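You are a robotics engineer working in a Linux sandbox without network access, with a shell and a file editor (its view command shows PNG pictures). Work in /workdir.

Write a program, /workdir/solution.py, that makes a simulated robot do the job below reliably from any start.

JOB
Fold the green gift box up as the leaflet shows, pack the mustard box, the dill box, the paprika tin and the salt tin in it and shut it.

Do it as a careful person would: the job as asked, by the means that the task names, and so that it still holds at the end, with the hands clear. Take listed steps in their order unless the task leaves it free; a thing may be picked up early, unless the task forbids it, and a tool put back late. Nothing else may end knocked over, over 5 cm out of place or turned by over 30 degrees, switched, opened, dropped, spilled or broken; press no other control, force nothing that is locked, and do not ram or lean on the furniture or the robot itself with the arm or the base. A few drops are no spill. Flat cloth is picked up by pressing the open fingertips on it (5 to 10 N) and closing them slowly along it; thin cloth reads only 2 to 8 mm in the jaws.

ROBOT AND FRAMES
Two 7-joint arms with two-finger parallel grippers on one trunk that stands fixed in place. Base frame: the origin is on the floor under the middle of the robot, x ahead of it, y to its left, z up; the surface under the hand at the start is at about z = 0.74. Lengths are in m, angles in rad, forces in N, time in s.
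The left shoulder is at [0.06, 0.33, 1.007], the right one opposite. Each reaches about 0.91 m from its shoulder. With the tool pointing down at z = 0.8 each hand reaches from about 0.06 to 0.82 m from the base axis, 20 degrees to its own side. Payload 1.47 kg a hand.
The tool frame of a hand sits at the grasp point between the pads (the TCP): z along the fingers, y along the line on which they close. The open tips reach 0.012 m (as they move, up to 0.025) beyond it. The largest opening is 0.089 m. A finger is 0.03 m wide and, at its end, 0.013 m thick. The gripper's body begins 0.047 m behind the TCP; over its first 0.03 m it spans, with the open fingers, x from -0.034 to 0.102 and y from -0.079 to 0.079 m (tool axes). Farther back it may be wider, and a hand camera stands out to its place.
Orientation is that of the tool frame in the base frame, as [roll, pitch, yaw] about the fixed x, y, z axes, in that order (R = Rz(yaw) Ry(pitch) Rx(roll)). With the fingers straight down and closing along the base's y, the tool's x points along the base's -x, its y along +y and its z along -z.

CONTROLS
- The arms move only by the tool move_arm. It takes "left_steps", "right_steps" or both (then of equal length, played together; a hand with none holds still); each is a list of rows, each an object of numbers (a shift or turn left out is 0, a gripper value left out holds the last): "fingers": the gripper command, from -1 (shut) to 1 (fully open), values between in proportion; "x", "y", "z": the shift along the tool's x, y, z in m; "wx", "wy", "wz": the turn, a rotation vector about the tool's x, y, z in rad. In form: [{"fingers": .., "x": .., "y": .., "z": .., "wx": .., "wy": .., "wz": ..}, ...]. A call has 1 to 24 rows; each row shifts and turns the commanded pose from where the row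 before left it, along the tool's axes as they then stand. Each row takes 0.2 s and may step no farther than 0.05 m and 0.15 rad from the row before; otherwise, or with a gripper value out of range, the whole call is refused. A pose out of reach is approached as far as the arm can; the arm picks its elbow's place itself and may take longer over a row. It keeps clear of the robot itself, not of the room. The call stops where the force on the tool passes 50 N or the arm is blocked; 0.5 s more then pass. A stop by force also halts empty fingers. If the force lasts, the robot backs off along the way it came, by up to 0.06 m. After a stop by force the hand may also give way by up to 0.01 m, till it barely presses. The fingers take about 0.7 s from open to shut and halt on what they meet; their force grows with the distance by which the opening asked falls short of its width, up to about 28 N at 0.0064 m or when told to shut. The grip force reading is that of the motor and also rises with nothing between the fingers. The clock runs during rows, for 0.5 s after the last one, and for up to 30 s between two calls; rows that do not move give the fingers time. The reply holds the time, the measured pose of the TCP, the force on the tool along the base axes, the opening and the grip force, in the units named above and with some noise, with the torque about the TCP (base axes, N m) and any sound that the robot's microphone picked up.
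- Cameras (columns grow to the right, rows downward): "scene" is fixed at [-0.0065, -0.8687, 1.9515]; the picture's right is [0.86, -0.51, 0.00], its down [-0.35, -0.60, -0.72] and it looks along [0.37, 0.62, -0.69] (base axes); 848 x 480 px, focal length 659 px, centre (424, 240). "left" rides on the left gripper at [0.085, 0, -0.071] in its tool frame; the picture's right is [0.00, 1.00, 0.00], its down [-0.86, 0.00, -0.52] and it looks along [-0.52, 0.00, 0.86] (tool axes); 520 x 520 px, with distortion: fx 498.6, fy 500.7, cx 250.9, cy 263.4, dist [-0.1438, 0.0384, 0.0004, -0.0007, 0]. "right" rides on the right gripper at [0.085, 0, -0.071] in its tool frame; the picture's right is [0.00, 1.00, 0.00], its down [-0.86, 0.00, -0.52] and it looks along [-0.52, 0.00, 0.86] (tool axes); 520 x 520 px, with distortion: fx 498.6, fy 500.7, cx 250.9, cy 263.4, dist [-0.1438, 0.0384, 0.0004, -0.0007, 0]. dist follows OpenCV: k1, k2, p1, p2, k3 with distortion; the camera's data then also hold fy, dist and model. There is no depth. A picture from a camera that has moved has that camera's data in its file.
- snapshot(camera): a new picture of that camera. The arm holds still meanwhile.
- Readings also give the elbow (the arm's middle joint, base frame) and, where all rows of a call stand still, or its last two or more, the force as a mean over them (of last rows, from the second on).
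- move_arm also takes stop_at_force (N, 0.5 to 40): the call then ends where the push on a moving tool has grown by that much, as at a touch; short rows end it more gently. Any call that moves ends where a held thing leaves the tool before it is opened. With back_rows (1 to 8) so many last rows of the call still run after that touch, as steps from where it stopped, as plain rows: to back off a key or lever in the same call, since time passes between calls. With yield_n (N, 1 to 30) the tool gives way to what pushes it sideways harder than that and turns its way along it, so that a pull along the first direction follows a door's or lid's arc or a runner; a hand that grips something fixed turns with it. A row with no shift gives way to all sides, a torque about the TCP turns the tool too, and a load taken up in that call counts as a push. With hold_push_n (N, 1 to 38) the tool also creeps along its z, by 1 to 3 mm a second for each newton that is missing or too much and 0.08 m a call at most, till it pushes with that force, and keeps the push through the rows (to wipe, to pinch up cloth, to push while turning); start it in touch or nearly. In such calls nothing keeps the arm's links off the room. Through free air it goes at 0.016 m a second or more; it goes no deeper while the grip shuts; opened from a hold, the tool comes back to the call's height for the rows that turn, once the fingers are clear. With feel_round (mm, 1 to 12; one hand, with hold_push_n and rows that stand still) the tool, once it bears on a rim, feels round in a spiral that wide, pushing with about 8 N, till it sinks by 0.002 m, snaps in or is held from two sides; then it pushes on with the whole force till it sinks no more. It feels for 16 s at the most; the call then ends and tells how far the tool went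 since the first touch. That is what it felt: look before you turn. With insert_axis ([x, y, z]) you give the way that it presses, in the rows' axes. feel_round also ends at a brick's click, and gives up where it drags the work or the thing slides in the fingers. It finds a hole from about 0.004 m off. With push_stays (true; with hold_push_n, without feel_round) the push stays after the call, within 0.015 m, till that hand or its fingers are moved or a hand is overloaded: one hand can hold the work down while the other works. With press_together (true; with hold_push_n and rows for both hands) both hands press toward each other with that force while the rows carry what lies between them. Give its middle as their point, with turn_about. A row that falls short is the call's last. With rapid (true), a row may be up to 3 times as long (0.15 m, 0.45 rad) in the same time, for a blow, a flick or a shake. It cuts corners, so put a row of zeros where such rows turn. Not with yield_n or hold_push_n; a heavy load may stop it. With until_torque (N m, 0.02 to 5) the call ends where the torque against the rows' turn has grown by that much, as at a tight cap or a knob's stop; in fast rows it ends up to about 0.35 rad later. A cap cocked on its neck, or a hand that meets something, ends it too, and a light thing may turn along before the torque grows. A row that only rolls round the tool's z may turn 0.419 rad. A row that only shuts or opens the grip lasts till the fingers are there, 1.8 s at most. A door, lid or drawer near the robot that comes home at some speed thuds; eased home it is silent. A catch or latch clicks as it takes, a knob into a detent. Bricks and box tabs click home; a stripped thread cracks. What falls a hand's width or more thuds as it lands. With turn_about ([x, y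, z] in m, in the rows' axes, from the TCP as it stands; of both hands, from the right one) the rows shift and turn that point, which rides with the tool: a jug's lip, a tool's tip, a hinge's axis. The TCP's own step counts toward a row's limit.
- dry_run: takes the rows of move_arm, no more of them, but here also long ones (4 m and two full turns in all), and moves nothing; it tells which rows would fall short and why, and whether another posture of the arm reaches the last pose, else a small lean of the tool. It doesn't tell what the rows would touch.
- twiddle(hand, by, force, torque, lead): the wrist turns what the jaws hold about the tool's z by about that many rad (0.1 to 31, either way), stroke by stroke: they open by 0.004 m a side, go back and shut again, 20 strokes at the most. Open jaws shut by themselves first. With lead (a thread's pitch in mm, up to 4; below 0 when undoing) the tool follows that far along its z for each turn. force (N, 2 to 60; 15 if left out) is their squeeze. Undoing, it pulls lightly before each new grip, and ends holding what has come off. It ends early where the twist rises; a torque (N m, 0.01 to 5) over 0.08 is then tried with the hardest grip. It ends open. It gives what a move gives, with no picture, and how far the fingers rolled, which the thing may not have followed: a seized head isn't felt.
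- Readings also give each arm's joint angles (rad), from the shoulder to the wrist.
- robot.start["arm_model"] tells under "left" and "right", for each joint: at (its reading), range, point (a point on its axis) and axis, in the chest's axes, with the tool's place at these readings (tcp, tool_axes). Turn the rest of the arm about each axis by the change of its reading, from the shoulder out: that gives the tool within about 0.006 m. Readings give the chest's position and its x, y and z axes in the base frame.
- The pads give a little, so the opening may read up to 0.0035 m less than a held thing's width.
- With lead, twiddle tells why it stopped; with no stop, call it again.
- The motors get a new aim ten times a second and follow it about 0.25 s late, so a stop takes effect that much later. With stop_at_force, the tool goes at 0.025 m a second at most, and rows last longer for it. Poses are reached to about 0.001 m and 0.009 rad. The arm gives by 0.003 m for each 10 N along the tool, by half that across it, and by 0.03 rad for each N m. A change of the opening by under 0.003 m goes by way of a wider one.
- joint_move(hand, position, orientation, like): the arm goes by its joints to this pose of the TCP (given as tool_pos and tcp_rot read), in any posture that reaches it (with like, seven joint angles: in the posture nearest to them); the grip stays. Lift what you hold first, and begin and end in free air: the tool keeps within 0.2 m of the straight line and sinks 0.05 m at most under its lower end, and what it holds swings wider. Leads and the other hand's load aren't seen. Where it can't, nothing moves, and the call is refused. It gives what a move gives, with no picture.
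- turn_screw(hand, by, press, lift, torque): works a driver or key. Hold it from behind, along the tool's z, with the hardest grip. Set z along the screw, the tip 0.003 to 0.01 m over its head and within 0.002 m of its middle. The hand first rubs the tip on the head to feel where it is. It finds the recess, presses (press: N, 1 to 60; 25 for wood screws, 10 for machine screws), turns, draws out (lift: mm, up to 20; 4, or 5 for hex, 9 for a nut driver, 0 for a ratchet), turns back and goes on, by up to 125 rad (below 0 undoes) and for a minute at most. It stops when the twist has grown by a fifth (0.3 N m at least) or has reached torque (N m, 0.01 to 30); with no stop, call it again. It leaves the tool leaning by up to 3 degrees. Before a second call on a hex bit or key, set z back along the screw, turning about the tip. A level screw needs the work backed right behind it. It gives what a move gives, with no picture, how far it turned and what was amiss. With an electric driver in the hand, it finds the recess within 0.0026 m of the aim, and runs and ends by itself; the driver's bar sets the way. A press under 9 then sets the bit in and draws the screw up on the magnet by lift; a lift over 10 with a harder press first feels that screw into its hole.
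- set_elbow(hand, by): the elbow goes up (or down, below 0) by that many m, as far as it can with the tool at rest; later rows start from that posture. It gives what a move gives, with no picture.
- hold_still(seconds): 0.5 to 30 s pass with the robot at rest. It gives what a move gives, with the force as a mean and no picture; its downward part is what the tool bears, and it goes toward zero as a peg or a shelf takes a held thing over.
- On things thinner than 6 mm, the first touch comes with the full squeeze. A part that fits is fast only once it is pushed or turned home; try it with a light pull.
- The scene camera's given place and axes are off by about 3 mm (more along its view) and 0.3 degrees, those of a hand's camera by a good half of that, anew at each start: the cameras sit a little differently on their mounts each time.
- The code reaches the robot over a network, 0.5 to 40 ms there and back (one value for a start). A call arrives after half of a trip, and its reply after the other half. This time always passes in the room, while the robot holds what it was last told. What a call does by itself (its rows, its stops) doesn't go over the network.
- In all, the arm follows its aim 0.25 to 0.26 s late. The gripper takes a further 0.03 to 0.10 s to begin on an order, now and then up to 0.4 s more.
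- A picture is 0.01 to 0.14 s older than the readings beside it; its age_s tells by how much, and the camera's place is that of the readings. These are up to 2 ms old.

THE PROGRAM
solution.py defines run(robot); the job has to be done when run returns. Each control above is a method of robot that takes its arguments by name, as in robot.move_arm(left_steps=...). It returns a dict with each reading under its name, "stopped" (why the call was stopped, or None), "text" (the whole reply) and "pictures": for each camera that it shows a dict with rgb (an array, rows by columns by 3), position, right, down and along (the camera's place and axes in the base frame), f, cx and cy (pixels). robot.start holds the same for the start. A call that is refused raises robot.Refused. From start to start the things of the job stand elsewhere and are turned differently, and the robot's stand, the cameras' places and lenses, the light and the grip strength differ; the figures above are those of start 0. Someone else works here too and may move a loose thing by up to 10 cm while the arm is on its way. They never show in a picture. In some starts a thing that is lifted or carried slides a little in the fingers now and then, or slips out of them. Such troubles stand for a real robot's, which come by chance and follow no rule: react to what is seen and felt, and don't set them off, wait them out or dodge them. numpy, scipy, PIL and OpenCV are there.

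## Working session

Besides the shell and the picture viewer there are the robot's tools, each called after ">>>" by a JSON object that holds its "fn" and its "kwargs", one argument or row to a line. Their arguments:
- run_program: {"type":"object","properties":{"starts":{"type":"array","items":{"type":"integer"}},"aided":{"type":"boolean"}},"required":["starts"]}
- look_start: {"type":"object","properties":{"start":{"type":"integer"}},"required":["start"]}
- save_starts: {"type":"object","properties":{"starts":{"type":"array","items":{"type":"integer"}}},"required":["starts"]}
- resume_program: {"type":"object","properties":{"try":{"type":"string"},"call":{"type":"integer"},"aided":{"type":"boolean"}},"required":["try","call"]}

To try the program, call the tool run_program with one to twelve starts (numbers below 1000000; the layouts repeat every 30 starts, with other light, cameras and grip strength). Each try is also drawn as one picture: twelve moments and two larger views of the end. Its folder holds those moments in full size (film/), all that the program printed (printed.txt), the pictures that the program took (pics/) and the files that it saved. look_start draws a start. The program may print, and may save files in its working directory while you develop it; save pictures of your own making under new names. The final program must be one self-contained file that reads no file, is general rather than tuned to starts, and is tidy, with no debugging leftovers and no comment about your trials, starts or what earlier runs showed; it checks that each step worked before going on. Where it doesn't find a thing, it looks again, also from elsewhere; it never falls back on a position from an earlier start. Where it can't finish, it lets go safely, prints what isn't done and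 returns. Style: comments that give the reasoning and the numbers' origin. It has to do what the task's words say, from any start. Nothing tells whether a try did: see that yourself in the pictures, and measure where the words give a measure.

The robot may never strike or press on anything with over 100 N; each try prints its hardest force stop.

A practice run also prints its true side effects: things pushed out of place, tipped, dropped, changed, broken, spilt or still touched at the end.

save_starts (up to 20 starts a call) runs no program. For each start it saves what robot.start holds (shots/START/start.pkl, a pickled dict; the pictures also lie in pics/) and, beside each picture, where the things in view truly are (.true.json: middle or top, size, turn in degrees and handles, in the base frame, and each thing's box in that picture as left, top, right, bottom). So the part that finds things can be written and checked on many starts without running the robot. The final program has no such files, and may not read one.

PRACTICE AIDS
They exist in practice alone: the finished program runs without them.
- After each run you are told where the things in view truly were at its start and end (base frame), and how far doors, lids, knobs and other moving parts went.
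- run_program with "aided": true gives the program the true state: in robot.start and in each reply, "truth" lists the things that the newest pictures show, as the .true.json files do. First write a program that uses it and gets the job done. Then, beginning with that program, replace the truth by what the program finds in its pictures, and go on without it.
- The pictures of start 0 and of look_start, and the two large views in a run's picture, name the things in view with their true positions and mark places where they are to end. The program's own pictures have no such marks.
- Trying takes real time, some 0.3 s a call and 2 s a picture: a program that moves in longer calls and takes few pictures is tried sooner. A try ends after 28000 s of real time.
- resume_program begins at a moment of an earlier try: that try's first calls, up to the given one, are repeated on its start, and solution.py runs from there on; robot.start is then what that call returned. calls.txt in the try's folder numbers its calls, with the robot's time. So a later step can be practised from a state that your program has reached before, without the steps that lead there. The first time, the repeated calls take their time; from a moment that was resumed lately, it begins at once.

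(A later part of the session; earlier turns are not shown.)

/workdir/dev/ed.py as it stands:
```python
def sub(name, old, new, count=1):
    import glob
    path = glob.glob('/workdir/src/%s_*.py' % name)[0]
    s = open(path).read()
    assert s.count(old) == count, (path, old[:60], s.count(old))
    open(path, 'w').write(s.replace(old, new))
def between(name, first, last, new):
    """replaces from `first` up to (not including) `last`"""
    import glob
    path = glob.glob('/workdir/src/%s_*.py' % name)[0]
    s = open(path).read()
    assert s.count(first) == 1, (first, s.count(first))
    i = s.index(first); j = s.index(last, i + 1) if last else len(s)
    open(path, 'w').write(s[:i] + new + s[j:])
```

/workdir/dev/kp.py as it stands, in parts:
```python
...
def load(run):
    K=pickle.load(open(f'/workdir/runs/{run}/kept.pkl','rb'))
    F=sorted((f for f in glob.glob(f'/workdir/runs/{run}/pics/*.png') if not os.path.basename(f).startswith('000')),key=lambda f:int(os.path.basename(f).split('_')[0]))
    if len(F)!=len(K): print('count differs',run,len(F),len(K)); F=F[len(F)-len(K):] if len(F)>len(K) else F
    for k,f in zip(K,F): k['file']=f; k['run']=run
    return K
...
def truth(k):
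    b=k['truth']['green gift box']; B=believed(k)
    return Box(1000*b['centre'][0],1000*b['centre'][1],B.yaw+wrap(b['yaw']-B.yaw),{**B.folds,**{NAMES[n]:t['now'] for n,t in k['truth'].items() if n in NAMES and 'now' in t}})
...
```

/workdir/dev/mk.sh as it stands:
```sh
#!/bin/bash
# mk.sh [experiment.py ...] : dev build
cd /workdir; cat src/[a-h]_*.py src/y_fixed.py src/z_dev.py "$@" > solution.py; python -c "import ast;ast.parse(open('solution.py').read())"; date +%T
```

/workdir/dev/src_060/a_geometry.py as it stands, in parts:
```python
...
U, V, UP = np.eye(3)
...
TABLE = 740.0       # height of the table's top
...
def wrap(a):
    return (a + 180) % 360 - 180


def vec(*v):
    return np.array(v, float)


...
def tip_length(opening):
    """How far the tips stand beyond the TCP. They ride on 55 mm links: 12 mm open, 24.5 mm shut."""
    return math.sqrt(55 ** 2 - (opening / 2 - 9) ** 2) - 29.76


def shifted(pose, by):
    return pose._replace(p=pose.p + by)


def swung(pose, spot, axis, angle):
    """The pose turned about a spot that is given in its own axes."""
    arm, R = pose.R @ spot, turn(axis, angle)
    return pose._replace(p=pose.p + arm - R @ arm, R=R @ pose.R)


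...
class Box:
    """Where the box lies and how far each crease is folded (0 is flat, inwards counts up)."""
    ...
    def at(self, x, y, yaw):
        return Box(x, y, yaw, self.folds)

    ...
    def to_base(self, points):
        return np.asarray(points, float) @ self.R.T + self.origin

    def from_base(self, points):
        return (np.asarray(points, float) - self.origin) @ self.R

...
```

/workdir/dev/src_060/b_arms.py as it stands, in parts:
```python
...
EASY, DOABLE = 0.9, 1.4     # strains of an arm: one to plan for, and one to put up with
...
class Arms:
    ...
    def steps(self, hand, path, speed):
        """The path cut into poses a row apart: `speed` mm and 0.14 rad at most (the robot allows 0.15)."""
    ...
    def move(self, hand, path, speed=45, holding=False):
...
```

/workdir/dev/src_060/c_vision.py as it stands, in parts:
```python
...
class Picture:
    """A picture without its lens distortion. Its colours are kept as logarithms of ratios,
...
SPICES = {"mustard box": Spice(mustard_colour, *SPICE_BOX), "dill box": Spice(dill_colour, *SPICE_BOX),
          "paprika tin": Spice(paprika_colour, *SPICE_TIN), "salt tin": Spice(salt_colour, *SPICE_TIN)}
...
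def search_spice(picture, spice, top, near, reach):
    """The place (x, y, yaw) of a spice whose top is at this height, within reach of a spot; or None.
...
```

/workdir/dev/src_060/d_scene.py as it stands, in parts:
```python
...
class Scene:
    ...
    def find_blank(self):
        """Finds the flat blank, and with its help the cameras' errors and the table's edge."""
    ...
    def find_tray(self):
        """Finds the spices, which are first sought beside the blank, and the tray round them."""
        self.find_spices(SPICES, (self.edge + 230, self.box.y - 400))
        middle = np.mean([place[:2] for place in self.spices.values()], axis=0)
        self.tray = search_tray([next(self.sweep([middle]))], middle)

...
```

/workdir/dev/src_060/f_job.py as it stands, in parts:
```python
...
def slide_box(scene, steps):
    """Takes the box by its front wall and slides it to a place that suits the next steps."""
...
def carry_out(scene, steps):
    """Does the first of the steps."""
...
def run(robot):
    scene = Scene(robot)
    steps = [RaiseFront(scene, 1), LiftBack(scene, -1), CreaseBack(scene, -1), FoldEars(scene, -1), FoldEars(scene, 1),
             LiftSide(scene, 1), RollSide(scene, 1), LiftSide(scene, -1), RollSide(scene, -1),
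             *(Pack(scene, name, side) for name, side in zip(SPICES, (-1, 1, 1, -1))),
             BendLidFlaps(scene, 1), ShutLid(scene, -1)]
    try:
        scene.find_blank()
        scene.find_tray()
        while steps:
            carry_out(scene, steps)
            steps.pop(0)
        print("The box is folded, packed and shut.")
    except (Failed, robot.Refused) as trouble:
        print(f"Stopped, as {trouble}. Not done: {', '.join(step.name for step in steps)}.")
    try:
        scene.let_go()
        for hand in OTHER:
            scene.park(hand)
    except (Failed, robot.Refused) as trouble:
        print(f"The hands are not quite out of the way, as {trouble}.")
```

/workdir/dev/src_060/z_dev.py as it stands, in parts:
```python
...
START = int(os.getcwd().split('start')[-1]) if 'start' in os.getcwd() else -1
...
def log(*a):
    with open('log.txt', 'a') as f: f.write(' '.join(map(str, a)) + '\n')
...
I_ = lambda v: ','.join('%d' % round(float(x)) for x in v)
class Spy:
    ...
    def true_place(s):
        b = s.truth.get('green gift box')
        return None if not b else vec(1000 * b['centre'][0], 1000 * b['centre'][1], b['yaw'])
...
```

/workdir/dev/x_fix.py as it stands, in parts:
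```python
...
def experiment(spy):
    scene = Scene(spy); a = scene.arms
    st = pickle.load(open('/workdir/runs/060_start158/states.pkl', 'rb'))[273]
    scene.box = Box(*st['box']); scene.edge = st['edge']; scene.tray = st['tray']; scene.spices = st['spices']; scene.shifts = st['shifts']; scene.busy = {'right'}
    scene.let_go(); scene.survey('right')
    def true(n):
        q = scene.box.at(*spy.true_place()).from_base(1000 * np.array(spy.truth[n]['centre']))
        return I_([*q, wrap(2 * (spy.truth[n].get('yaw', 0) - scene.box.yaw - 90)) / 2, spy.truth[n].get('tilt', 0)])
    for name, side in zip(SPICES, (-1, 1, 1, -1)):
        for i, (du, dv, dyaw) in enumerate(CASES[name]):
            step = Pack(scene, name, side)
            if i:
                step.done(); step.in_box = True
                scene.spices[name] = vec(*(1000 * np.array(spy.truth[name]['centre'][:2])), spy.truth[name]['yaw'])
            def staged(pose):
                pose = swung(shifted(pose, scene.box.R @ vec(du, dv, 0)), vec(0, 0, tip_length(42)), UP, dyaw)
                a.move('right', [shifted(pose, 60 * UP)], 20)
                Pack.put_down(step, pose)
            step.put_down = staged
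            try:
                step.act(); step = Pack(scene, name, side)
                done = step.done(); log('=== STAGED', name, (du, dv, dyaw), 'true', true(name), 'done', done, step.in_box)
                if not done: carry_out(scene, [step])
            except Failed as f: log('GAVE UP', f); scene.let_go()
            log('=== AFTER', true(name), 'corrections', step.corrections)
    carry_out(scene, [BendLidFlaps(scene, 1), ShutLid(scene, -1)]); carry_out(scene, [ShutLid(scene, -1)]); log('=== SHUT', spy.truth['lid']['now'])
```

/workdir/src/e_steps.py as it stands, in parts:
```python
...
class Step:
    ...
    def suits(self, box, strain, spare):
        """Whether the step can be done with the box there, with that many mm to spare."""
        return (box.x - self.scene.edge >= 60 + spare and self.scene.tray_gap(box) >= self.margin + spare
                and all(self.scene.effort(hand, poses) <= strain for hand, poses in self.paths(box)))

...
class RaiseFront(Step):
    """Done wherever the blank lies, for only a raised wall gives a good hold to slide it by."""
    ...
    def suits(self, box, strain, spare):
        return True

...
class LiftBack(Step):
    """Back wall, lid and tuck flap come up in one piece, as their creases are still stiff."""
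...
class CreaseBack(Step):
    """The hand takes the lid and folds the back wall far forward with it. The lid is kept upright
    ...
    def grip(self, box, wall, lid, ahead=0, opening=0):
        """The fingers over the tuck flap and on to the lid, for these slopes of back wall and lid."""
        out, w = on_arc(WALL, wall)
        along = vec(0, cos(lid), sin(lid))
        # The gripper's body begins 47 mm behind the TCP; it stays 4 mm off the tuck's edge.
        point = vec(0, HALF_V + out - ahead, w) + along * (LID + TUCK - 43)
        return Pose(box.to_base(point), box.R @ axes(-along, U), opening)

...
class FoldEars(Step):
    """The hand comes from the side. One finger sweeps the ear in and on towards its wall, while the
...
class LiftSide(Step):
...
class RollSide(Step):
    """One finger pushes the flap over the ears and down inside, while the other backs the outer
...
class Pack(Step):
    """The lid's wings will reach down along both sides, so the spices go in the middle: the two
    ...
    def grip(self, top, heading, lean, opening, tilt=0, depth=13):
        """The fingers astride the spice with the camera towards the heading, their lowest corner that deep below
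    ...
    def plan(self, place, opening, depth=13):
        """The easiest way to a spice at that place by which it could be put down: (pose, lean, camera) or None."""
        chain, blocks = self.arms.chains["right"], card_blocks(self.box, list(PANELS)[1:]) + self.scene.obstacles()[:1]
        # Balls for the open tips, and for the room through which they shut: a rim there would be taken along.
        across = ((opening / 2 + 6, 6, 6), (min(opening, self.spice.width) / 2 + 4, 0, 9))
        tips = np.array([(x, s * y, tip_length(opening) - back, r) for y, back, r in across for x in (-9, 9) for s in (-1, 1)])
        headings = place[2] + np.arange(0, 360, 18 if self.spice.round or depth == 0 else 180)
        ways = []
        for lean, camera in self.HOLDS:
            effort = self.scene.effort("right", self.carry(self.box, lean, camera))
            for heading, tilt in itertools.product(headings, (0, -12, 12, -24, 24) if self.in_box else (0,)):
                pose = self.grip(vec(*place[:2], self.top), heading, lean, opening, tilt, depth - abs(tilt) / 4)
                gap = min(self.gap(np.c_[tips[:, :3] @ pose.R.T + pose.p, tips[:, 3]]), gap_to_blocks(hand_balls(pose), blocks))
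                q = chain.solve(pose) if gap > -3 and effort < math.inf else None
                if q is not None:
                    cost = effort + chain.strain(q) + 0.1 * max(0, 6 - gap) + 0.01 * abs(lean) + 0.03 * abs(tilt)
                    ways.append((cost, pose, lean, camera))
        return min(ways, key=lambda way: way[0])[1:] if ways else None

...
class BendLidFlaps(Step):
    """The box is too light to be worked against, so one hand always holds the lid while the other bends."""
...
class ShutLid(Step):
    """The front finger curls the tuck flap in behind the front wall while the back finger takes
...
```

>>> {"fn": "resume_program", "kwargs": {
  "try": "060_start158",
  "call": 273,
  "aided": true
}}

```text
start 158: the program crashed; ended at 534 s after 14 calls; force stops 1, the hardest at 50 N; side effects: none; picture: runs/061_start158/film.png
truly, at the start (base frame, m): green gift box middle [0.59, 0.11, 0.741], turned -118.0 degrees; mustard box middle [0.661, -0.234, 0.753], turned -90.0 degrees; green gift box inside top [0.594, 0.108, 0.743], turned -118.0 degrees; dill box middle [0.579, -0.35, 0.753], turned -90.0 degrees; paprika tin middle [0.655, -0.354, 0.753], turned -99.0 degrees; salt tin middle [0.585, -0.23, 0.753], turned -99.0 degrees; green gift box right front ear middle [0.458, 0.044, 0.741], turned to -0.0 degrees (shut 90.0, open 0.0); green gift box right wall top middle [0.514, -0.034, 0.741], turned to 0.0 degrees (shut 90.0, open 0.0); green gift box right outer wall middle [0.53, -0.004, 0.741], turned to -0.0 degrees (shut 90.0, open 0.0); green gift box right inner wall middle [0.499, -0.063, 0.741], turned to 0.0 degrees (shut 90.0, open 0.0); green gift box front wall middle [0.513, 0.151, 0.741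], turned to 0.0 degrees (shut 90.0, open 0.0); green gift box right back ear middle [0.61, -0.036, 0.741], turned to 0.0 degrees (shut 90.0, open 0.0); seasoning tray middle [0.62, -0.292, 0.746], turned -93.0 degrees; green gift box left front ear middle [0.57, 0.256, 0.741], turned to -0.0 degrees (shut 90.0, open 0.0); green gift box back wall middle [0.667, 0.07, 0.741], turned to -0.0 degrees (shut 90.0, open 0.0)
truly, at the end (base frame, m): green gift box middle [0.534, 0.193, 0.741], turned -100.0 degrees; mustard box middle [0.661, -0.234, 0.753], turned -90.0 degrees; green gift box inside top [0.538, 0.192, 0.743], turned -100.0 degrees; dill box middle [0.579, -0.35, 0.753], turned -90.0 degrees; paprika tin middle [0.655, -0.354, 0.753], turned -99.0 degrees; salt tin middle [0.585, -0.23, 0.753], turned -99.0 degrees; green gift box left lid wing middle [0.649, 0.284, 0.844], turned to 0.1 degrees (shut 90.0, open 0.0); green gift box left front ear middle [0.509, 0.298, 0.777], turned to 80.4 degrees (shut 90.0, open 0.0); green gift box tuck flap middle [0.682, 0.167, 0.906], turned to 0.3 degrees (shut 90.0, open 0.0); green gift box lid middle [0.63, 0.176, 0.844], turned to -37.0 degrees (shut 90.0, open 0.0); green gift box left back ear middle [0.584, 0.28, 0.772], turned to 90.1 degrees (shut 90.0, open 0.0); green gift box front wall middle [0.469, 0.204, 0.77], turned to 70.7 degrees (shut 90.0, open 0.0); green gift box left wall top middle [0.562, 0.353, 0.742], turned to -0.9 degrees (shut 90.0, open 0.0); green gift box left outer wall middle [0.556, 0.32, 0.742], turned to 0.3 degrees (shut 90.0, open 0.0); green gift box left inner wall middle [0.568, 0.386, 0.744], turned to 4.7 degrees (shut 90.0, open 0.0); green gift box back wall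 middle [0.592, 0.183, 0.772], turned to 86.1 degrees (shut 90.0, open 0.0)
truly, parts that move: green gift box right front ear turns from 90 (shut) to 0 (open) degrees: -0 at the start, -44.6 to 139.9 on the way, 75.6 at the end; green gift box right wall top turns from 90 (shut) to 0 (open) degrees: 0 at the start, 0 to 0 on the way, -0 at the end; green gift box right outer wall turns from 90 (shut) to 0 (open) degrees: -0 at the start, -0 to 0.7 on the way, 0 at the end; green gift box right inner wall turns from 90 (shut) to 0 (open) degrees: 0 at the start, 0 to 0 on the way, -0 at the end; green gift box front wall turns from 90 (shut) to 0 (open) degrees: 0 at the start, 0 to 151.1 on the way, 70.7 at the end; green gift box right back ear turns from 90 (shut) to 0 (open) degrees: 0 at the start, -78.8 to 154.9 on the way, 88.4 at the end; green gift box left front ear turns from 90 (shut) to 0 (open) degrees: -0 at the start, -44.6 to 147.2 on the way, 80.4 at the end; green gift box back wall turns from 90 (shut) to 0 (open) degrees: -0 at the start, -0 to 162.6 on the way, 86.1 at the end
Traceback (most recent call last):
  File "solution.py", line 2165, in run
    try: (experiment if 'experiment' in globals() else _run)(spy)
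         ~~~~~~~~~~~~~~~~~~~~~~~~~~~~~~~~~~~~~~~~~~~~~~~~~~~^^^^^
  File "solution.py", line 2184, in experiment
    scene.let_go(); scene.survey('right')
                    ~~~~~~~~~~~~^^^^^^^^^
  File "solution.py", line 2130, in survey_
    try: p = _survey(s, hand, creases, *a, **k)
             ~~~~~~~^^^^^^^^^^^^^^^^^^^^^^^^^^^
  File "solution.py", line 1040, in survey
    raise Failed("the box is not to be seen, or not in the shape that it should have")
<run_path>.Failed: the box is not to be seen, or not in the shape that it should have
```

```bash
cd /workdir; grep -E "===|FAILED|GAVE|NOT|STOP" runs/061_start158/log.txt | cut -c1-200
```

```text
FAILED the box is not to be seen, or not in the shape that it should have
```

```bash
cd /workdir/dev; python - <<'EOF'
s = open('x_fix.py').read()
a = s.index("    st = pickle.load"); b = s.index("    def true(n):")
s = s[:a] + '''    steps = [RaiseFront(scene, 1), LiftBack(scene, -1), CreaseBack(scene, -1), FoldEars(scene, -1), FoldEars(scene, 1),
             LiftSide(scene, 1), RollSide(scene, 1), LiftSide(scene, -1), RollSide(scene, -1),
             *(Pack(scene, name, side) for name, side in zip(SPICES, (-1, 1, 1, -1))), BendLidFlaps(scene, 1), ShutLid(scene, -1)]
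    scene.find_blank(); scene.find_tray()
    while len(steps) > 6: carry_out(scene, steps); steps.pop(0)
    if not steps[0].suits(scene.box, DOABLE, 0): slide_box(scene, steps)
''' + s[b:]
s = s.replace("    carry_out(scene, [BendLidFlaps(scene, 1), ShutLid(scene, -1)]); carry_out(scene, [ShutLid(scene, -1)]); log('=== SHUT', spy.truth['lid']['now'])\n",
"""    try: carry_out(scene, steps[-2:]); carry_out(scene, steps[-1:])
    except Failed as f: log('GAVE UP', f)
    log('=== SHUT', spy.truth['lid']['now'])
""")
open('x_fix.py', 'w').write(s)
EOF
cd ..; dev/mk.sh dev/x_fix.py
```

```text
04:32:12
```

>>> {"fn": "run_program", "kwargs": {
  "starts": [8,11],
  "aided": true
}}

```text
start 8: the program ran to its end; ended at 1139 s after 672 calls; force stops 1, the hardest at 50 N; side effects: none; picture: runs/062_start8/film.png
truly, at the start (base frame, m): green gift box middle [0.59, 0.11, 0.741], turned -118.0 degrees; mustard box middle [0.661, -0.234, 0.753], turned -90.0 degrees; green gift box inside top [0.594, 0.108, 0.743], turned -118.0 degrees; dill box middle [0.579, -0.35, 0.753], turned -90.0 degrees; paprika tin middle [0.655, -0.354, 0.753], turned -99.0 degrees; salt tin middle [0.585, -0.23, 0.753], turned -99.0 degrees; green gift box right front ear middle [0.458, 0.044, 0.741], turned to -0.0 degrees (shut 90.0, open 0.0); green gift box front wall middle [0.513, 0.151, 0.741], turned to 0.0 degrees (shut 90.0, open 0.0); green gift box right outer wall middle [0.53, -0.004, 0.741], turned to -0.0 degrees (shut 90.0, open 0.0); green gift box right wall top middle [0.514, -0.034, 0.741], turned to 0.0 degrees (shut 90.0, open 0.0); green gift box right inner wall middle [0.499, -0.063, 0.741], turned to 0.0 degrees (shut 90.0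, open 0.0); seasoning tray middle [0.62, -0.292, 0.746], turned -93.0 degrees; green gift box left front ear middle [0.57, 0.256, 0.741], turned to -0.0 degrees (shut 90.0, open 0.0); green gift box right back ear middle [0.61, -0.036, 0.741], turned to 0.0 degrees (shut 90.0, open 0.0); green gift box back wall middle [0.667, 0.07, 0.741], turned to -0.0 degrees (shut 90.0, open 0.0)
truly, at the end (base frame, m): green gift box middle [0.538, 0.141, 0.741], turned -91.0 degrees; mustard box middle [0.532, 0.203, 0.752], turned -2.0 degrees; green gift box left wall top middle [0.539, 0.236, 0.803], turned to 82.2 degrees (shut 90.0, open 0.0); green gift box left lid wing middle [0.536, 0.223, 0.791], turned to 103.2 degrees (shut 90.0, open 0.0); green gift box tuck flap middle [0.485, 0.142, 0.794], turned to 99.1 degrees (shut 90.0, open 0.0); green gift box left outer wall middle [0.54, 0.24, 0.772], turned to 89.6 degrees (shut 90.0, open 0.0); green gift box left inner wall middle [0.539, 0.232, 0.773], turned to 97.1 degrees (shut 90.0, open 0.0); green gift box lid middle [0.539, 0.141, 0.812], turned to 78.8 degrees (shut 90.0, open 0.0); green gift box front wall middle [0.482, 0.142, 0.772], turned to 89.9 degrees (shut 90.0, open 0.0); green gift box back wall middle [0.594, 0.14, 0.772], turned to 91.3 degrees (shut 90.0, open 0.0); green gift box right wall top middle [0.537, 0.046, 0.803], turned to 82.3 degrees (shut 90.0, open 0.0); green gift box right inner wall middle [0.537, 0.05, 0.773], turned to 96.9 degrees (shut 90.0, open 0.0); green gift box right outer wall middle [0.537, 0.043, 0.772], turned to 89.6 degrees (shut 90.0, open 0.0); seasoning tray middle [0.62, -0.292, 0.746], turned -93.0 degrees
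truly, parts that move: green gift box right front ear turns from 90 (shut) to 0 (open) degrees: -0 at the start, -49.5 to 156.1 on the way, 89.5 at the end; green gift box front wall turns from 90 (shut) to 0 (open) degrees: 0 at the start, 0 to 151.8 on the way, 89.9 at the end; green gift box right outer wall turns from 90 (shut) to 0 (open) degrees: -0 at the start, -0.1 to 90.4 on the way, 89.6 at the end; green gift box right wall top turns from 90 (shut) to 0 (open) degrees: 0 at the start, 0 to 99.3 on the way, 82.3 at the end; green gift box right inner wall turns from 90 (shut) to 0 (open) degrees: 0 at the start, 0 to 110.1 on the way, 96.9 at the end; green gift box left front ear turns from 90 (shut) to 0 (open) degrees: -0 at the start, -49.5 to 152.1 on the way, 89.5 at the end; green gift box right back ear turns from 90 (shut) to 0 (open) degrees: 0 at the start, -78.4 to 153.1 on the way, 89.5 at the end; green gift box back wall turns from 90 (shut) to 0 (open) degrees: -0 at the start, -0 to 162.3 on the way, 91.3 at the end

start 11: the program ran to its end; ended at 1102 s after 639 calls; force stops 1, the hardest at 50 N; side effects: none; picture: runs/062_start11/film.png
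truly, at the start (base frame, m): green gift box middle [0.504, 0.209, 0.741], turned -135.0 degrees; mustard box middle [0.683, -0.314, 0.753], turned -172.0 degrees; green gift box inside top [0.507, 0.206, 0.743], turned -135.0 degrees; dill box middle [0.556, -0.25, 0.753], turned -172.0 degrees; paprika tin middle [0.563, -0.326, 0.753], turned 179.0 degrees; salt tin middle [0.676, -0.239, 0.753], turned 179.0 degrees; seasoning tray middle [0.619, -0.282, 0.746], turned -175.0 degrees; green gift box right outer wall middle [0.414, 0.117, 0.741], turned to -0.0 degrees (shut 90.0, open 0.0); green gift box right wall top middle [0.39, 0.093, 0.741], turned to 0.0 degrees (shut 90.0, open 0.0); green gift box right front ear middle [0.359, 0.183, 0.741], turned to -0.0 degrees (shut 90.0, open 0.0); green gift box right back ear middle [0.481, 0.063, 0.741], turned to 0.0 degrees (shut 90.0, open 0.0); green gift box right inner wall middle [0.367, 0.069, 0.741], turned to 0.0 degrees (shut 90.0, open 0.0); green gift box front wall middle [0.443, 0.269, 0.741], turned to 0.0 degrees (shut 90.0, open 0.0); green gift box back wall middle [0.566, 0.147, 0.741], turned to -0.0 degrees (shut 90.0, open 0.0); green gift box right lid wing middle [0.551, 0.009, 0.741], turned to 0.0 degrees (shut 90.0, open 0.0); green gift box lid middle [0.627, 0.087, 0.741], turned to -0.0 degrees (shut 90.0, open 0.0)
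truly, at the end (base frame, m): green gift box middle [0.414, 0.235, 0.741], turned -78.0 degrees; mustard box middle [0.386, 0.294, 0.752], turned -170.0 degrees; paprika tin middle [0.621, -0.299, 0.753], turned -179.0 degrees; green gift box left wall top middle [0.395, 0.328, 0.803], turned to 84.3 degrees (shut 90.0, open 0.0); green gift box left lid wing middle [0.394, 0.315, 0.791], turned to 103.5 degrees (shut 90.0, open 0.0); green gift box left front ear middle [0.362, 0.322, 0.772], turned to 89.5 degrees (shut 90.0, open 0.0); green gift box left outer wall middle [0.394, 0.332, 0.772], turned to 89.6 degrees (shut 90.0, open 0.0); green gift box left inner wall middle [0.395, 0.325, 0.773], turned to 95.0 degrees (shut 90.0, open 0.0); green gift box lid middle [0.415, 0.236, 0.812], turned to 78.8 degrees (shut 90.0, open 0.0); green gift box tuck flap middle [0.361, 0.224, 0.794], turned to 97.6 degrees (shut 90.0, open 0.0); green gift box front wall middle [0.357, 0.223, 0.772], turned to 86.6 degrees (shut 90.0, open 0.0); green gift box back wall middle [0.469, 0.247, 0.772], turned to 91.3 degrees (shut 90.0, open 0.0); green gift box right wall top middle [0.434, 0.142, 0.803], turned to 81.7 degrees (shut 90.0, open 0.0); green gift box right front ear middle [0.401, 0.135, 0.772], turned to 89.5 degrees (shut 90.0, open 0.0); green gift box right inner wall middle [0.433, 0.146, 0.773], turned to 97.6 degrees (shut 90.0, open 0.0); green gift box right outer wall middle [0.434, 0.139, 0.772], turned to 89.6 degrees (shut 90.0, open 0.0)
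truly, parts that move: green gift box right outer wall turns from 90 (shut) to 0 (open) degrees: -0 at the start, -0 to 90.4 on the way, 89.6 at the end; green gift box right wall top turns from 90 (shut) to 0 (open) degrees: 0 at the start, 0 to 97 on the way, 81.7 at the end; green gift box right front ear turns from 90 (shut) to 0 (open) degrees: -0 at the start, -36.6 to 152.2 on the way, 89.5 at the end; green gift box right back ear turns from 90 (shut) to 0 (open) degrees: 0 at the start, -76.8 to 90 on the way, 89.5 at the end; green gift box right inner wall turns from 90 (shut) to 0 (open) degrees: 0 at the start, 0 to 110.2 on the way, 97.6 at the end; green gift box front wall turns from 90 (shut) to 0 (open) degrees: 0 at the start, 0 to 149 on the way, 86.6 at the end; green gift box back wall turns from 90 (shut) to 0 (open) degrees: -0 at the start, -0 to 161.8 on the way, 91.3 at the end; green gift box right lid wing turns from 90 (shut) to 0 (open) degrees: 0 at the start, 0 to 172 on the way, 103.6 at the end
```

```bash
cd /workdir; for d in runs/062_*; do echo $d; awk '/STEP roll the left/{f=1} f' $d/log.txt | grep -E "===|FAILED|GAVE|NOT|STOP" | cut -c1-160; done
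```

```text
runs/062_start11
=== STAGED mustard box (0, -19, 0) true -35,-18,12,-1,0 done False True
=== AFTER -33,-2,12,-1,0 corrections 1
=== STAGED mustard box (-24, -5, 0) true -56,-7,12,0,0 done False True
FAILED the mustard box is not in the fingers
FAILED the mustard box cannot be got at
=== AFTER -58,-6,12,-1,0 corrections 2
FAILED the mustard box is not in the fingers
GAVE UP the mustard box is not in the fingers
=== AFTER -60,-6,12,-1,0 corrections 1
FAILED the mustard box cannot be got at
GAVE UP the mustard box cannot be got at
=== AFTER -60,-6,12,-1,0 corrections 1
=== STAGED dill box (0, -19, 0) true 34,-18,12,-1,0 done False True
=== AFTER 33,2,12,0,0 corrections 1
=== STAGED dill box (24, -17, 0) true 56,-16,12,1,0 done False True
FAILED the dill box is not in the fingers
FAILED the dill box is not in the fingers
=== AFTER 57,-16,12,2,0 corrections 2
FAILED the dill box is not in the fingers
GAVE UP the dill box is not in the fingers
=== AFTER 57,-16,12,2,0 corrections 1
FAILED the paprika tin is not in the fingers
GAVE UP the paprika tin is not in the fingers
=== AFTER 571,64,13,-12,0 corrections 0
FAILED the paprika tin is not in the fingers
GAVE UP the paprika tin is not in the fingers
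=== AFTER 571,64,13,-12,0 corrections 1
=== STAGED salt tin (0, -26, 0) true -26,-25,23,-11,31 done False True
FAILED the salt tin is not in the fingers
FAILED the salt tin is not in the fingers
=== AFTER -14,-24,12,-11,0 corrections 2
FAILED the salt tin is not in the fingers
GAVE UP the salt tin is not in the fingers
=== AFTER -14,-24,12,-11,0 corrections 1
GAVE UP it did not come out as it should
=== SHUT 78.8
runs/062_start8
   STOP stopped in row 4 (right hand): the force on the tool passed its limit at 50 N (the readings are from
=== STAGED mustard box (0, -19, 0) true -33,-16,12,-1,0 done False True
=== AFTER -33,3,12,-1,0 corrections 1
=== STAGED mustard box (-24, -5, 0) true -56,-2,12,1,0 done False True
FAILED the mustard box is not in the fingers
FAILED the mustard box is not in the fingers
=== AFTER -60,-2,12,-2,0 corrections 2
FAILED the mustard box cannot be got at
GAVE UP the mustard box cannot be got at
=== AFTER -60,-2,12,-2,0 corrections 1
FAILED the mustard box cannot be got at
GAVE UP the mustard box cannot be got at
=== AFTER -60,-2,12,-2,0 corrections 1
=== STAGED dill box (0, -19, 0) true 34,-16,12,1,0 done False True
=== AFTER 34,3,12,1,0 corrections 1
=== STAGED dill box (24, -17, 0) true 54,-15,12,0,0 done False True
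FAILED the dill box is not in the fingers
FAILED the dill box is not in the fingers
=== AFTER 55,-15,12,0,0 corrections 2
FAILED the dill box is not in the fingers
GAVE UP the dill box is not in the fingers
=== AFTER 56,-16,12,0,0 corrections 1
=== STAGED paprika tin (0, -26, 0) true 27,-25,26,-89,45 done False True
FAILED the paprika tin is not in the fingers
FAILED the paprika tin is not in the fingers
=== AFTER 11,-28,20,-90,24 corrections 2
FAILED the paprika tin is not in the fingers
GAVE UP the paprika tin is not in the fingers
=== AFTER 6,-28,12,-90,0 corrections 1
=== STAGED salt tin (0, -26, 0) true -33,-24,30,77,0 done False True
   STOP stopped in row 3 (right hand): the held thing left the tool; the commanded pose is now the measured 
FAILED the right hand was stopped in row 3 (right hand): the held thing left the tool; the commanded pose is now the measured one
FAILED the salt tin is not in the gap by the wall
   STOP stopped in row 3 (right hand): the held thing left the tool; the commanded pose is now the measured 
FAILED the right hand was stopped in row 3 (right hand): the held thing left the tool; the commanded pose is now the measured one
=== AFTER -42,-19,30,-87,0 corrections 2
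   STOP stopped in row 3 (right hand): the held thing left the tool; the commanded pose is now the measured 
FAILED the right hand was stopped in row 3 (right hand): the held thing left the tool; the commanded pose is now the measured one
GAVE UP the right hand was stopped in row 3 (right hand): the held thing left the tool; the commanded pose is now the measured one
=== AFTER -51,-13,30,-76,0 corrections 1
GAVE UP it did not come out as it should
=== SHUT 78.8
```

```bash
cd /workdir; f=runs/062_start8/log.txt; awk '/STAGED mustard box \(-24/{f=1} f' $f | cut -c1-130 | head -16; echo ...; awk '/STAGED dill box \(24/{f=1} f' $f | cut -c1-130 | head -12; echo ...; awk '/STAGED salt tin \(0/{f=1} f' $f | cut -c1-130 | head -12;  echo ...; awk '/STAGED paprika tin \(0/{f=1} f' $f | cut -c1-130 | head -10; echo; f=runs/062_start11/log.txt; grep -B7 -m1 "FAILED the paprika tin is not in" $f | cut -c1-130; sed -n '/^def hand_balls/,/^def card_blocks/p' src/b_arms.py
```

```text
=== STAGED mustard box (-24, -5, 0) true -56,-2,12,1,0 done False True
STEP pack the mustard box call 312 cpu40
313 t558 move<grip:1701 r 21,47,405 F 0,0,0 o54 H-0 box -1,0,0,0 
314 t560 swing<travel:1701 r -26,-22,76 F 0,0,-1 o54 H1 box -1,0,0,0 
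315 snap right picture_<take 
316 t562 move<take:1701 r -40,-12,46 F 0,-1,0 o54 H0 box -1,0,0,0 
317 t565 touch<take:1701 r -53,-2,21 F 1,-1,4 o54 H0 box -1,0,0,0 
318 t566 move<grip:1701 r -54,-2,18 F 1,0,0 o33 H-1 box -2,1,0,0 m@-61,-2,12/0
FAILED the mustard box is not in the fingers
319 t567 move<grip:0 r -52,-2,21 F 0,-1,2 o58 H1 box -1,1,0,0 
320 t568 move<withdraw:0 r -13,-33,107 F -1,1,0 o58 H-1 box -1,1,0,0 
321 t571 swing<travel:0 r 18,46,405 F 0,0,0 o58 H-0 box -1,1,0,0 
322 t572 move<grip:0 r 21,43,413 F 1,1,0 o89 H0 box -1,1,0,0 
323 snap right picture_<look_at 
SURVEY 527,204,-91 box 0,0,0,0 l=-40(-39) cpu0.5
PACKED mustard box False True -59,-3,12,-1,0
...
=== STAGED dill box (24, -17, 0) true 54,-15,12,0,0 done False True
STEP pack the dill box call 396 cpu54
397 t685 move<grip:1701 r 14,47,405 F 0,1,0 o54 H-0 box 1,0,0,0 
398 t687 swing<travel:1701 r 25,-35,77 F 0,-1,1 o54 H-0 box 1,0,0,0 
399 snap right picture_<take 
400 t688 move<take:1701 r 39,-24,46 F 0,0,0 o54 H-0 box 1,0,0,0 
401 t691 touch<take:1701 r 47,-17,28 F 1,1,2 o54 H0 box 1,1,0,0 
402 t692 move<take:1701 r 46,-19,30 F 0,1,0 o54 H0 box 1,1,0,0 
403 t693 move<grip:1701 r 47,-18,27 F 0,0,-1 o33 H1 box 1,1,0,0 
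FAILED the dill box is not in the fingers
404 t694 move<grip:0 r 46,-19,30 F 0,0,0 o58 H-0 box 1,1,0,0 
405 t696 move<withdraw:0 r 7,-50,117 F 1,0,0 o58 H0 box 1,1,0,0 
...
=== STAGED salt tin (0, -26, 0) true -33,-24,30,77,0 done False True
STEP pack the salt tin call 502 cpu71
503 t848 move<grip:1701 r 17,46,405 F 1,0,0 o58 H-0 box 0,0,0,0 
504 t850 swing<travel:1701 r -17,-44,95 F 1,0,0 o58 H0 box 0,0,0,0 
505 snap right picture_<take 
506 t851 move<take:1701 r -25,-33,63 F 0,0,0 o58 H1 box 0,0,0,0 
507 t854 touch<take:1701 r -32,-24,35 F 0,0,0 o58 H-1 box 0,0,0,0 
508 t855 move<grip:1701 r -33,-24,33 F 0,0,0 o46 H0 box 0,0,0,0 
   TEXT stopped in row 3 (right hand): the held thing left the tool; the commanded pose is now the measured one
   STOP stopped in row 3 (right hand): the held thing left the tool; the commanded pose is now the measured 
509 t856 move<act:1705 r -34,-23,60 F 0,0,1 o36 H0 box 0,0,0,0 s@-38,-21,30/0
FAILED the right hand was stopped in row 3 (right hand): the held thing left the tool; the commanded pose is now the measured one
...
=== STAGED paprika tin (0, -26, 0) true 27,-25,26,-89,45 done False True
STEP pack the paprika tin call 451 cpu61
452 t767 move<grip:1701 r 17,45,405 F 1,0,1 o57 H0 box 0,0,0,0 
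453 t769 swing<travel:1701 r 22,-24,92 F 0,0,0 o57 H0 box 0,0,0,0 
454 snap right picture_<take 
455 t770 move<take:1701 r 23,-24,59 F 0,0,0 o57 H1 box 0,0,0,0 
456 t773 touch<take:1701 r 23,-24,28 F 1,0,0 o57 H-0 box 0,0,0,0 
457 t774 move<grip:1701 r 23,-24,25 F 0,0,0 o37 H1 box 0,0,0,0 p@18,-28,23/32
FAILED the paprika tin is not in the fingers
458 t775 move<grip:0 r 23,-24,29 F 1,-1,1 o62 H1 box 0,0,0,0 

449 t765 swing<travel:1701 r 28,-64,204 F 0,-1,0 o57 H-1 box 1,2,0,0 
450 t768 swing<travel:1701 r 584,2,76 F 1,0,0 o57 H0 box 1,2,0,0 
451 t769 move<grip:1701 r 584,2,77 F -1,1,1 o64 H-0 box 1,2,0,0 
452 snap right picture_<take 
453 t770 move<take:1701 r 584,2,43 F 0,0,0 o64 H0 box 1,2,0,0 p@573,59,13/0
454 t774 touch<take:1701 r 585,3,11 F 0,1,-1 o64 H-0 box 1,2,0,0 p@573,65,13/0
455 t775 move<grip:1701 r 585,3,7 F 0,-1,1 o37 H-1 box 1,2,0,0 
FAILED the paprika tin is not in the fingers
def hand_balls(pose):
    """Balls (x, y, z, radius) that fill out the wrist, the camera and the fingers; sized from pictures."""
    h, t = pose.opening / 2, tip_length(pose.opening)
    balls = [(0, 0, -160, 48), (0, 0, -220, 52), (-40, 0, -98, 27), (88, 0, -85, 22), (60, 0, -105, 15)]
    for s in (-1, 1):
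        balls += [(0, s * (h + 4), t - 12, 14), (0, s * (h + 8), t - 34, 16), (0, s * (h + 19), t - 54, 16),
                  (0, s * 68, -54, 14), (0, s * 64, -78, 18), (0, s * 24, -72, 27), (0, s * 16, -112, 38)]
    balls = np.array(balls, float)
    balls[:, :3] = balls[:, :3] @ pose.R.T + pose.p
    return balls


# A block is something to keep clear of: its middle, its axes and its half sizes.
Block = namedtuple("Block", "middle R half")


def card_blocks(box, names=PANELS):
```

```bash
cd /workdir; cat > dev/inhand.py <<'EOF'
import sys, glob, json, pickle, os
src = ''.join(open(f).read() for f in sorted(glob.glob('/workdir/src/[a-f]_*.py')))
exec(src)
from PIL import Image
for d in sorted(glob.glob(sys.argv[1])):
    kept = pickle.load(open(d + '/kept.pkl', 'rb'))
    pics = sorted(p for p in glob.glob(d + '/pics/*.png') if not os.path.basename(p).startswith('000'))
    if len(pics) != len(kept): print(d, 'mismatch', len(pics), len(kept)); continue
    out = []
    for k, p in zip(kept, pics):
        if k['via'][1] != 'act' or not (k['step'] or '').startswith('pack'): continue
        name = k['step'][9:]; data = json.load(open(p[:-4] + '.json')); data['rgb'] = np.array(Image.open(p).convert('RGB'))
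        box = Box(*k['state']['box']); side = dict(zip(SPICES, (-1, 1, 1, -1)))[name]
        slot = box.to_base((33 * side, 2, 97))
        res = []
        for balls in (k['balls'], []):
            pic = Picture(data, balls, k['state']['shifts']['right'])
            seen = search_spice(pic, SPICES[name], TABLE + 97, slot, 30)
            res.append('none' if seen is None else '%+3.0f,%+3.0f' % tuple((box.from_base(seen) - (33 * side, 2, 0))[:2]))
        out.append('%s %7s %7s' % (name[0], *res))
    print(d[-3:], ' | '.join(out))
EOF
OMP_NUM_THREADS=1 python dev/inhand.py 'runs/060_start*'; OMP_NUM_THREADS=1 python dev/inhand.py 'runs/05[01]_start*'
```

```text
155 m    none    none | d    none    none | d    none    none | p    none    none | s    none    none
156 m    none    none | d    none    none | p    none    none | s    none    none
157 m    none    none | d    none    none | p    none    none | s    none    none
158 m    none    none | m    none    none | m    none    none | m    none    none | m    none    none | m    none    none | m    none    none | m    none    none | m    none    none | m    none    none | m    none    none | d    none    none | p    none    none | s    none    none
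159 m    none    none | d    none    none | p    none    none | s    none    none
161 m    none    none | d    none    none | p    none    none | s    none    none
162 m    none    none | d    none    none | p    none    none | s    none    none
163 m    none    none | d    none    none | p    none    none | s    none    none
164 m    none    none | d    none    none | p    none    none | s    none    none
165 m    none    none | d    none    none | p    none    none | s    none    none | s    none    none
166 m    none    none | m    none    none | d    none    none | p    none    none | s    none    none
167 m    none    none | d    none    none | p    none    none | s    none    none
120 m    none    none | m    none    none | d    none    none | p    none    none | s    none    none
121 m    none    none | d    none    none | p    none    none | s    none    none
122 m    none    none | d    none    none | p    none    none | s    none    none
123 
124 
125 m    none    none | d    none    none | p    none    none | s    none    none
126 m    none    none | d    none    none | p    none    none | s    none    none
127 m    none    none | d    none    none | p    none    none | s    none    none
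128 m    none    none | d    none    none | p    none    none | s    none    none
129 m    none    none | d    none    none | p    none    none | s    none    none
130 m    none    none | d    none    none | p    none    none | s    none    none
131 m    none    none | d    none    none | p    none    none | s    none    none
132 m    none    none | m    none    none | d    none    none | p    none    none | s    none    none
133 m    none    none | d    none    none | p    none    none | p    none    none | s    none    none
134 m    none    none | d    none    none | p    none    none | s    none    none
135 m    none    none | d    none    none | p    none    none | s    none    none
136 m    none    none | d    none    none | p    none    none | s    none    none
137 m    none    none | d    none    none | p    none    none | s    none    none
138 m    none    none | d    none    none | p    none    none | s    none    none
139 m    none    none | d    none    none | p    none    none | p    none    none | s    none    none
140 m    none    none | d    none    none | p    none    none | s    none    none
141 m    none    none | d    none    none | p    none    none | s    none    none
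142 m    none    none | d    none    none | p    none    none | s    none    none
143 m    none    none | d    none    none | p    none    none | p    none    none | s    none    none
```

```bash
cd /workdir; sed -i "s/k\['via'\]\[1\] != 'act'/k['via'][0] != 'act'/" dev/inhand.py; OMP_NUM_THREADS=1 python dev/inhand.py 'runs/060_start*'; OMP_NUM_THREADS=1 python dev/inhand.py 'runs/05[01]_start*'
```

```text
155 m  +3, -1  +3, -1 | d    none  -3, -2 | p    none  -1, -2 | s    none  -1, -0
156 m    none    none | d    none  -0, +1 | p    none  +0, +0 | s    none    none
157 m  +3, +2  +3, +2 | d    none  -1, -0 | p    none  +3, +3 | s  +2, -1  +0, -3
158 m  -1,-36  -3,-32 | d    none  -4, -5 | p    none  -2, +1 | s    none    none
159 m  +3, +1  +3, +1 | d  -1, +2  -1, +2 | p  -1, +2  -1, +2 | s    none  -0, -6
161 m  -0, -1  -0, -0 | d    none  -2, -1 | p    none  -0, +5 | s  +0, +1  +0, +1
162 m  +3, -2  +3, -2 | d    none  -5, -2 | p  +2, +3  +2, +3 | s  +0, +1  +2, +1
163 m  +5, +4  +5, +4 | d    none  +0, -4 | p    none  +3, -0 | s    none  +2, -3
164 m    none  -5,-12 | d    none  -5, -1 | p  +3, +3  +0, +3 | s    none    none
165 m  +4, +2  +4, +2 | d  +0, +1  +0, +1 | p    none  -2, -3 | s    none  -3, +5
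166 m  +0, +4  +0, +3 | d    none  -3, +2 | p    none  +0, +3 | s    none  +0, +4
167 m    none  -1, -9 | d    none  -6, -5 | p    none  -3, -3 | s    none  -3, -3
120 m  -1, +0  -2, -1 | d    none  -2, -1 | p    none  +2, +1 | s  -1, +0  -1, +0
121 m  -0, -1  -0, -1 | d    none  -3,-10 | p    none  +0, +1 | s    none    none
122 m  +3, -2  +3, -2 | d    none  -3, -1 | p    none  -3, -3 | s    none  +3, -3
123 
124 
125 m  +3, +1  +3, +1 | d    none  +1, -2 | p    none  -0, -3 | s    none  -0, -3
126 m  +2, +3  +2, +3 | d    none  -3, -7 | p    none  +0, +1 | s    none    none
127 m  +3, +2  +3, +2 | d    none  -5, -1 | p    none  -0, -4 | s  +1, -2  +1, -2
128 m    none  -2, -1 | d    none  -6, -2 | p    none  -3, +0 | s    none    none
129 m  +1, +3  +1, +2 | d  -3, +3  -3, +3 | p  -2, +1  -2, +1 | s  -0, +0  +0, -1
130 m  +1, +3  +1, +3 | d  +0, +3  -1, +3 | p  +0, +0  -1, +0 | s    none  -3, -7
131 m  -0, +0  -0, +0 | d    none  -3, +7 | p    none  +0, -0 | s  +0, -0  +0, -0
132 m  +2, +3  +2, +3 | d    none  -0, -1 | p  +0, +0  +1, -2 | s  +3, +1  +3, +1
133 m  +4, -0  +4, -0 | d    none  -3, -3 | p    none  -1, +2 | s    none  -0, -1
134 m  +3, +3  +3, +3 | d    none  -1, +2 | p  -0, +1  -1, -0 | s    none  +0, +3
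135 m  +4, +2  +4, +2 | d  -0, -0  -0, -0 | p    none  -3, +0 | s    none  -3, +0
136 m  +5, +1  +5, +1 | d    none  -3, -3 | p    none  -1, -3 | s    none  +1, -3
137 m  +3, +3  +3, +3 | d    none  -5, -6 | p    none  -3, -3 | s    none  -4, +0
138 m  +5, +3  +5, +1 | d  +0, +3  +0, +3 | p    none  -0, -1 | s    none    none
139 m    none    none | d    none  -5, -6 | p    none  +0, +1 | s    none  -3, +0
140 m  +3, +0  +3, +0 | d    none  -3, -3 | p    none  -1, -3 | s    none  -3, -0
141 m  +6, +0  +6, +2 | d  -1, -0  -1, -0 | p  +3, +2  +1, +0 | s    none  -1, -9
142 m  +2, +3  +0, +3 | d  -3, +2  -3, +2 | p    none  +0, +3 | s    none  +3, -2
143 m  +5, +6  +3, +6 | d  -3, +3  -3, +2 | p    none  +3, -2 | s    none  +1, -0
```

```bash
cd /workdir/dev; python - <<'EOF'
from ed import *
sub('e', '''(0, -12, 12, -24, 24) if self.in_box else (0,)):
                pose = self.grip(vec(*place[:2], self.top), heading, lean, opening, tilt, depth - abs(tilt) / 4)
''', '''(0, -12, 12) if self.in_box else (0,)):
                pose = self.grip(vec(*place[:2], self.top), heading, lean, opening, tilt, depth)
''')
EOF
cat > x_fix2.py <<'EOF'

# outwards, v, yaw for mustard, dill, paprika, salt
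CASES = [((0, -19, 0), None, (0, -26, 0), None), (None, (0, -19, 0), None, (0, -26, 0)), ((8, -15, 15), None, (20, 0, 0), None), (None, (8, -15, -15), None, (19, -12, 0)),
         ((-13, -14, 0), None, (10, -25, 0), None), ((20, 0, 0), None, None, None), (None, (24, 0, 0), None, None), (None, (14, -18, 0), (0, 26, 0), (0, 26, 0))]
_put = Pack.put_down
def put_(self, pose):
    case = CASES[START % 8][list(SPICES).index(self.spice_name)]
    if case and not getattr(self, 'staged', False):
        self.staged = True; du, dv, dyaw = case
        pose = swung(shifted(pose, self.box.R @ vec(du * np.sign(self.slot[0]), dv, 0)), vec(0, 0, tip_length(42)), UP, dyaw)
        self.arms.move('right', [shifted(pose, UP * (97 - self.slot[2]))], 20); log('=== STAGED', self.spice_name, case)
    _put(self, pose)
Pack.put_down = put_
_pd = Pack.done
def pd_(s):
    r = _pd(s); spy = s.arms.robot
    if getattr(s, 'staged', False):
        T = spy.truth[s.spice_name]; q = s.box.at(*spy.true_place()).from_base(1000 * np.array(T['centre']))
        log('=== DONE', r, I_([*q, wrap(2 * (T.get('yaw', 0) - s.box.yaw - 90)) / 2, T.get('tilt', 0)]))
    return r
Pack.done = pd_
EOF
cd ..; dev/mk.sh dev/x_fix2.py
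```

```text
05:04:14
```

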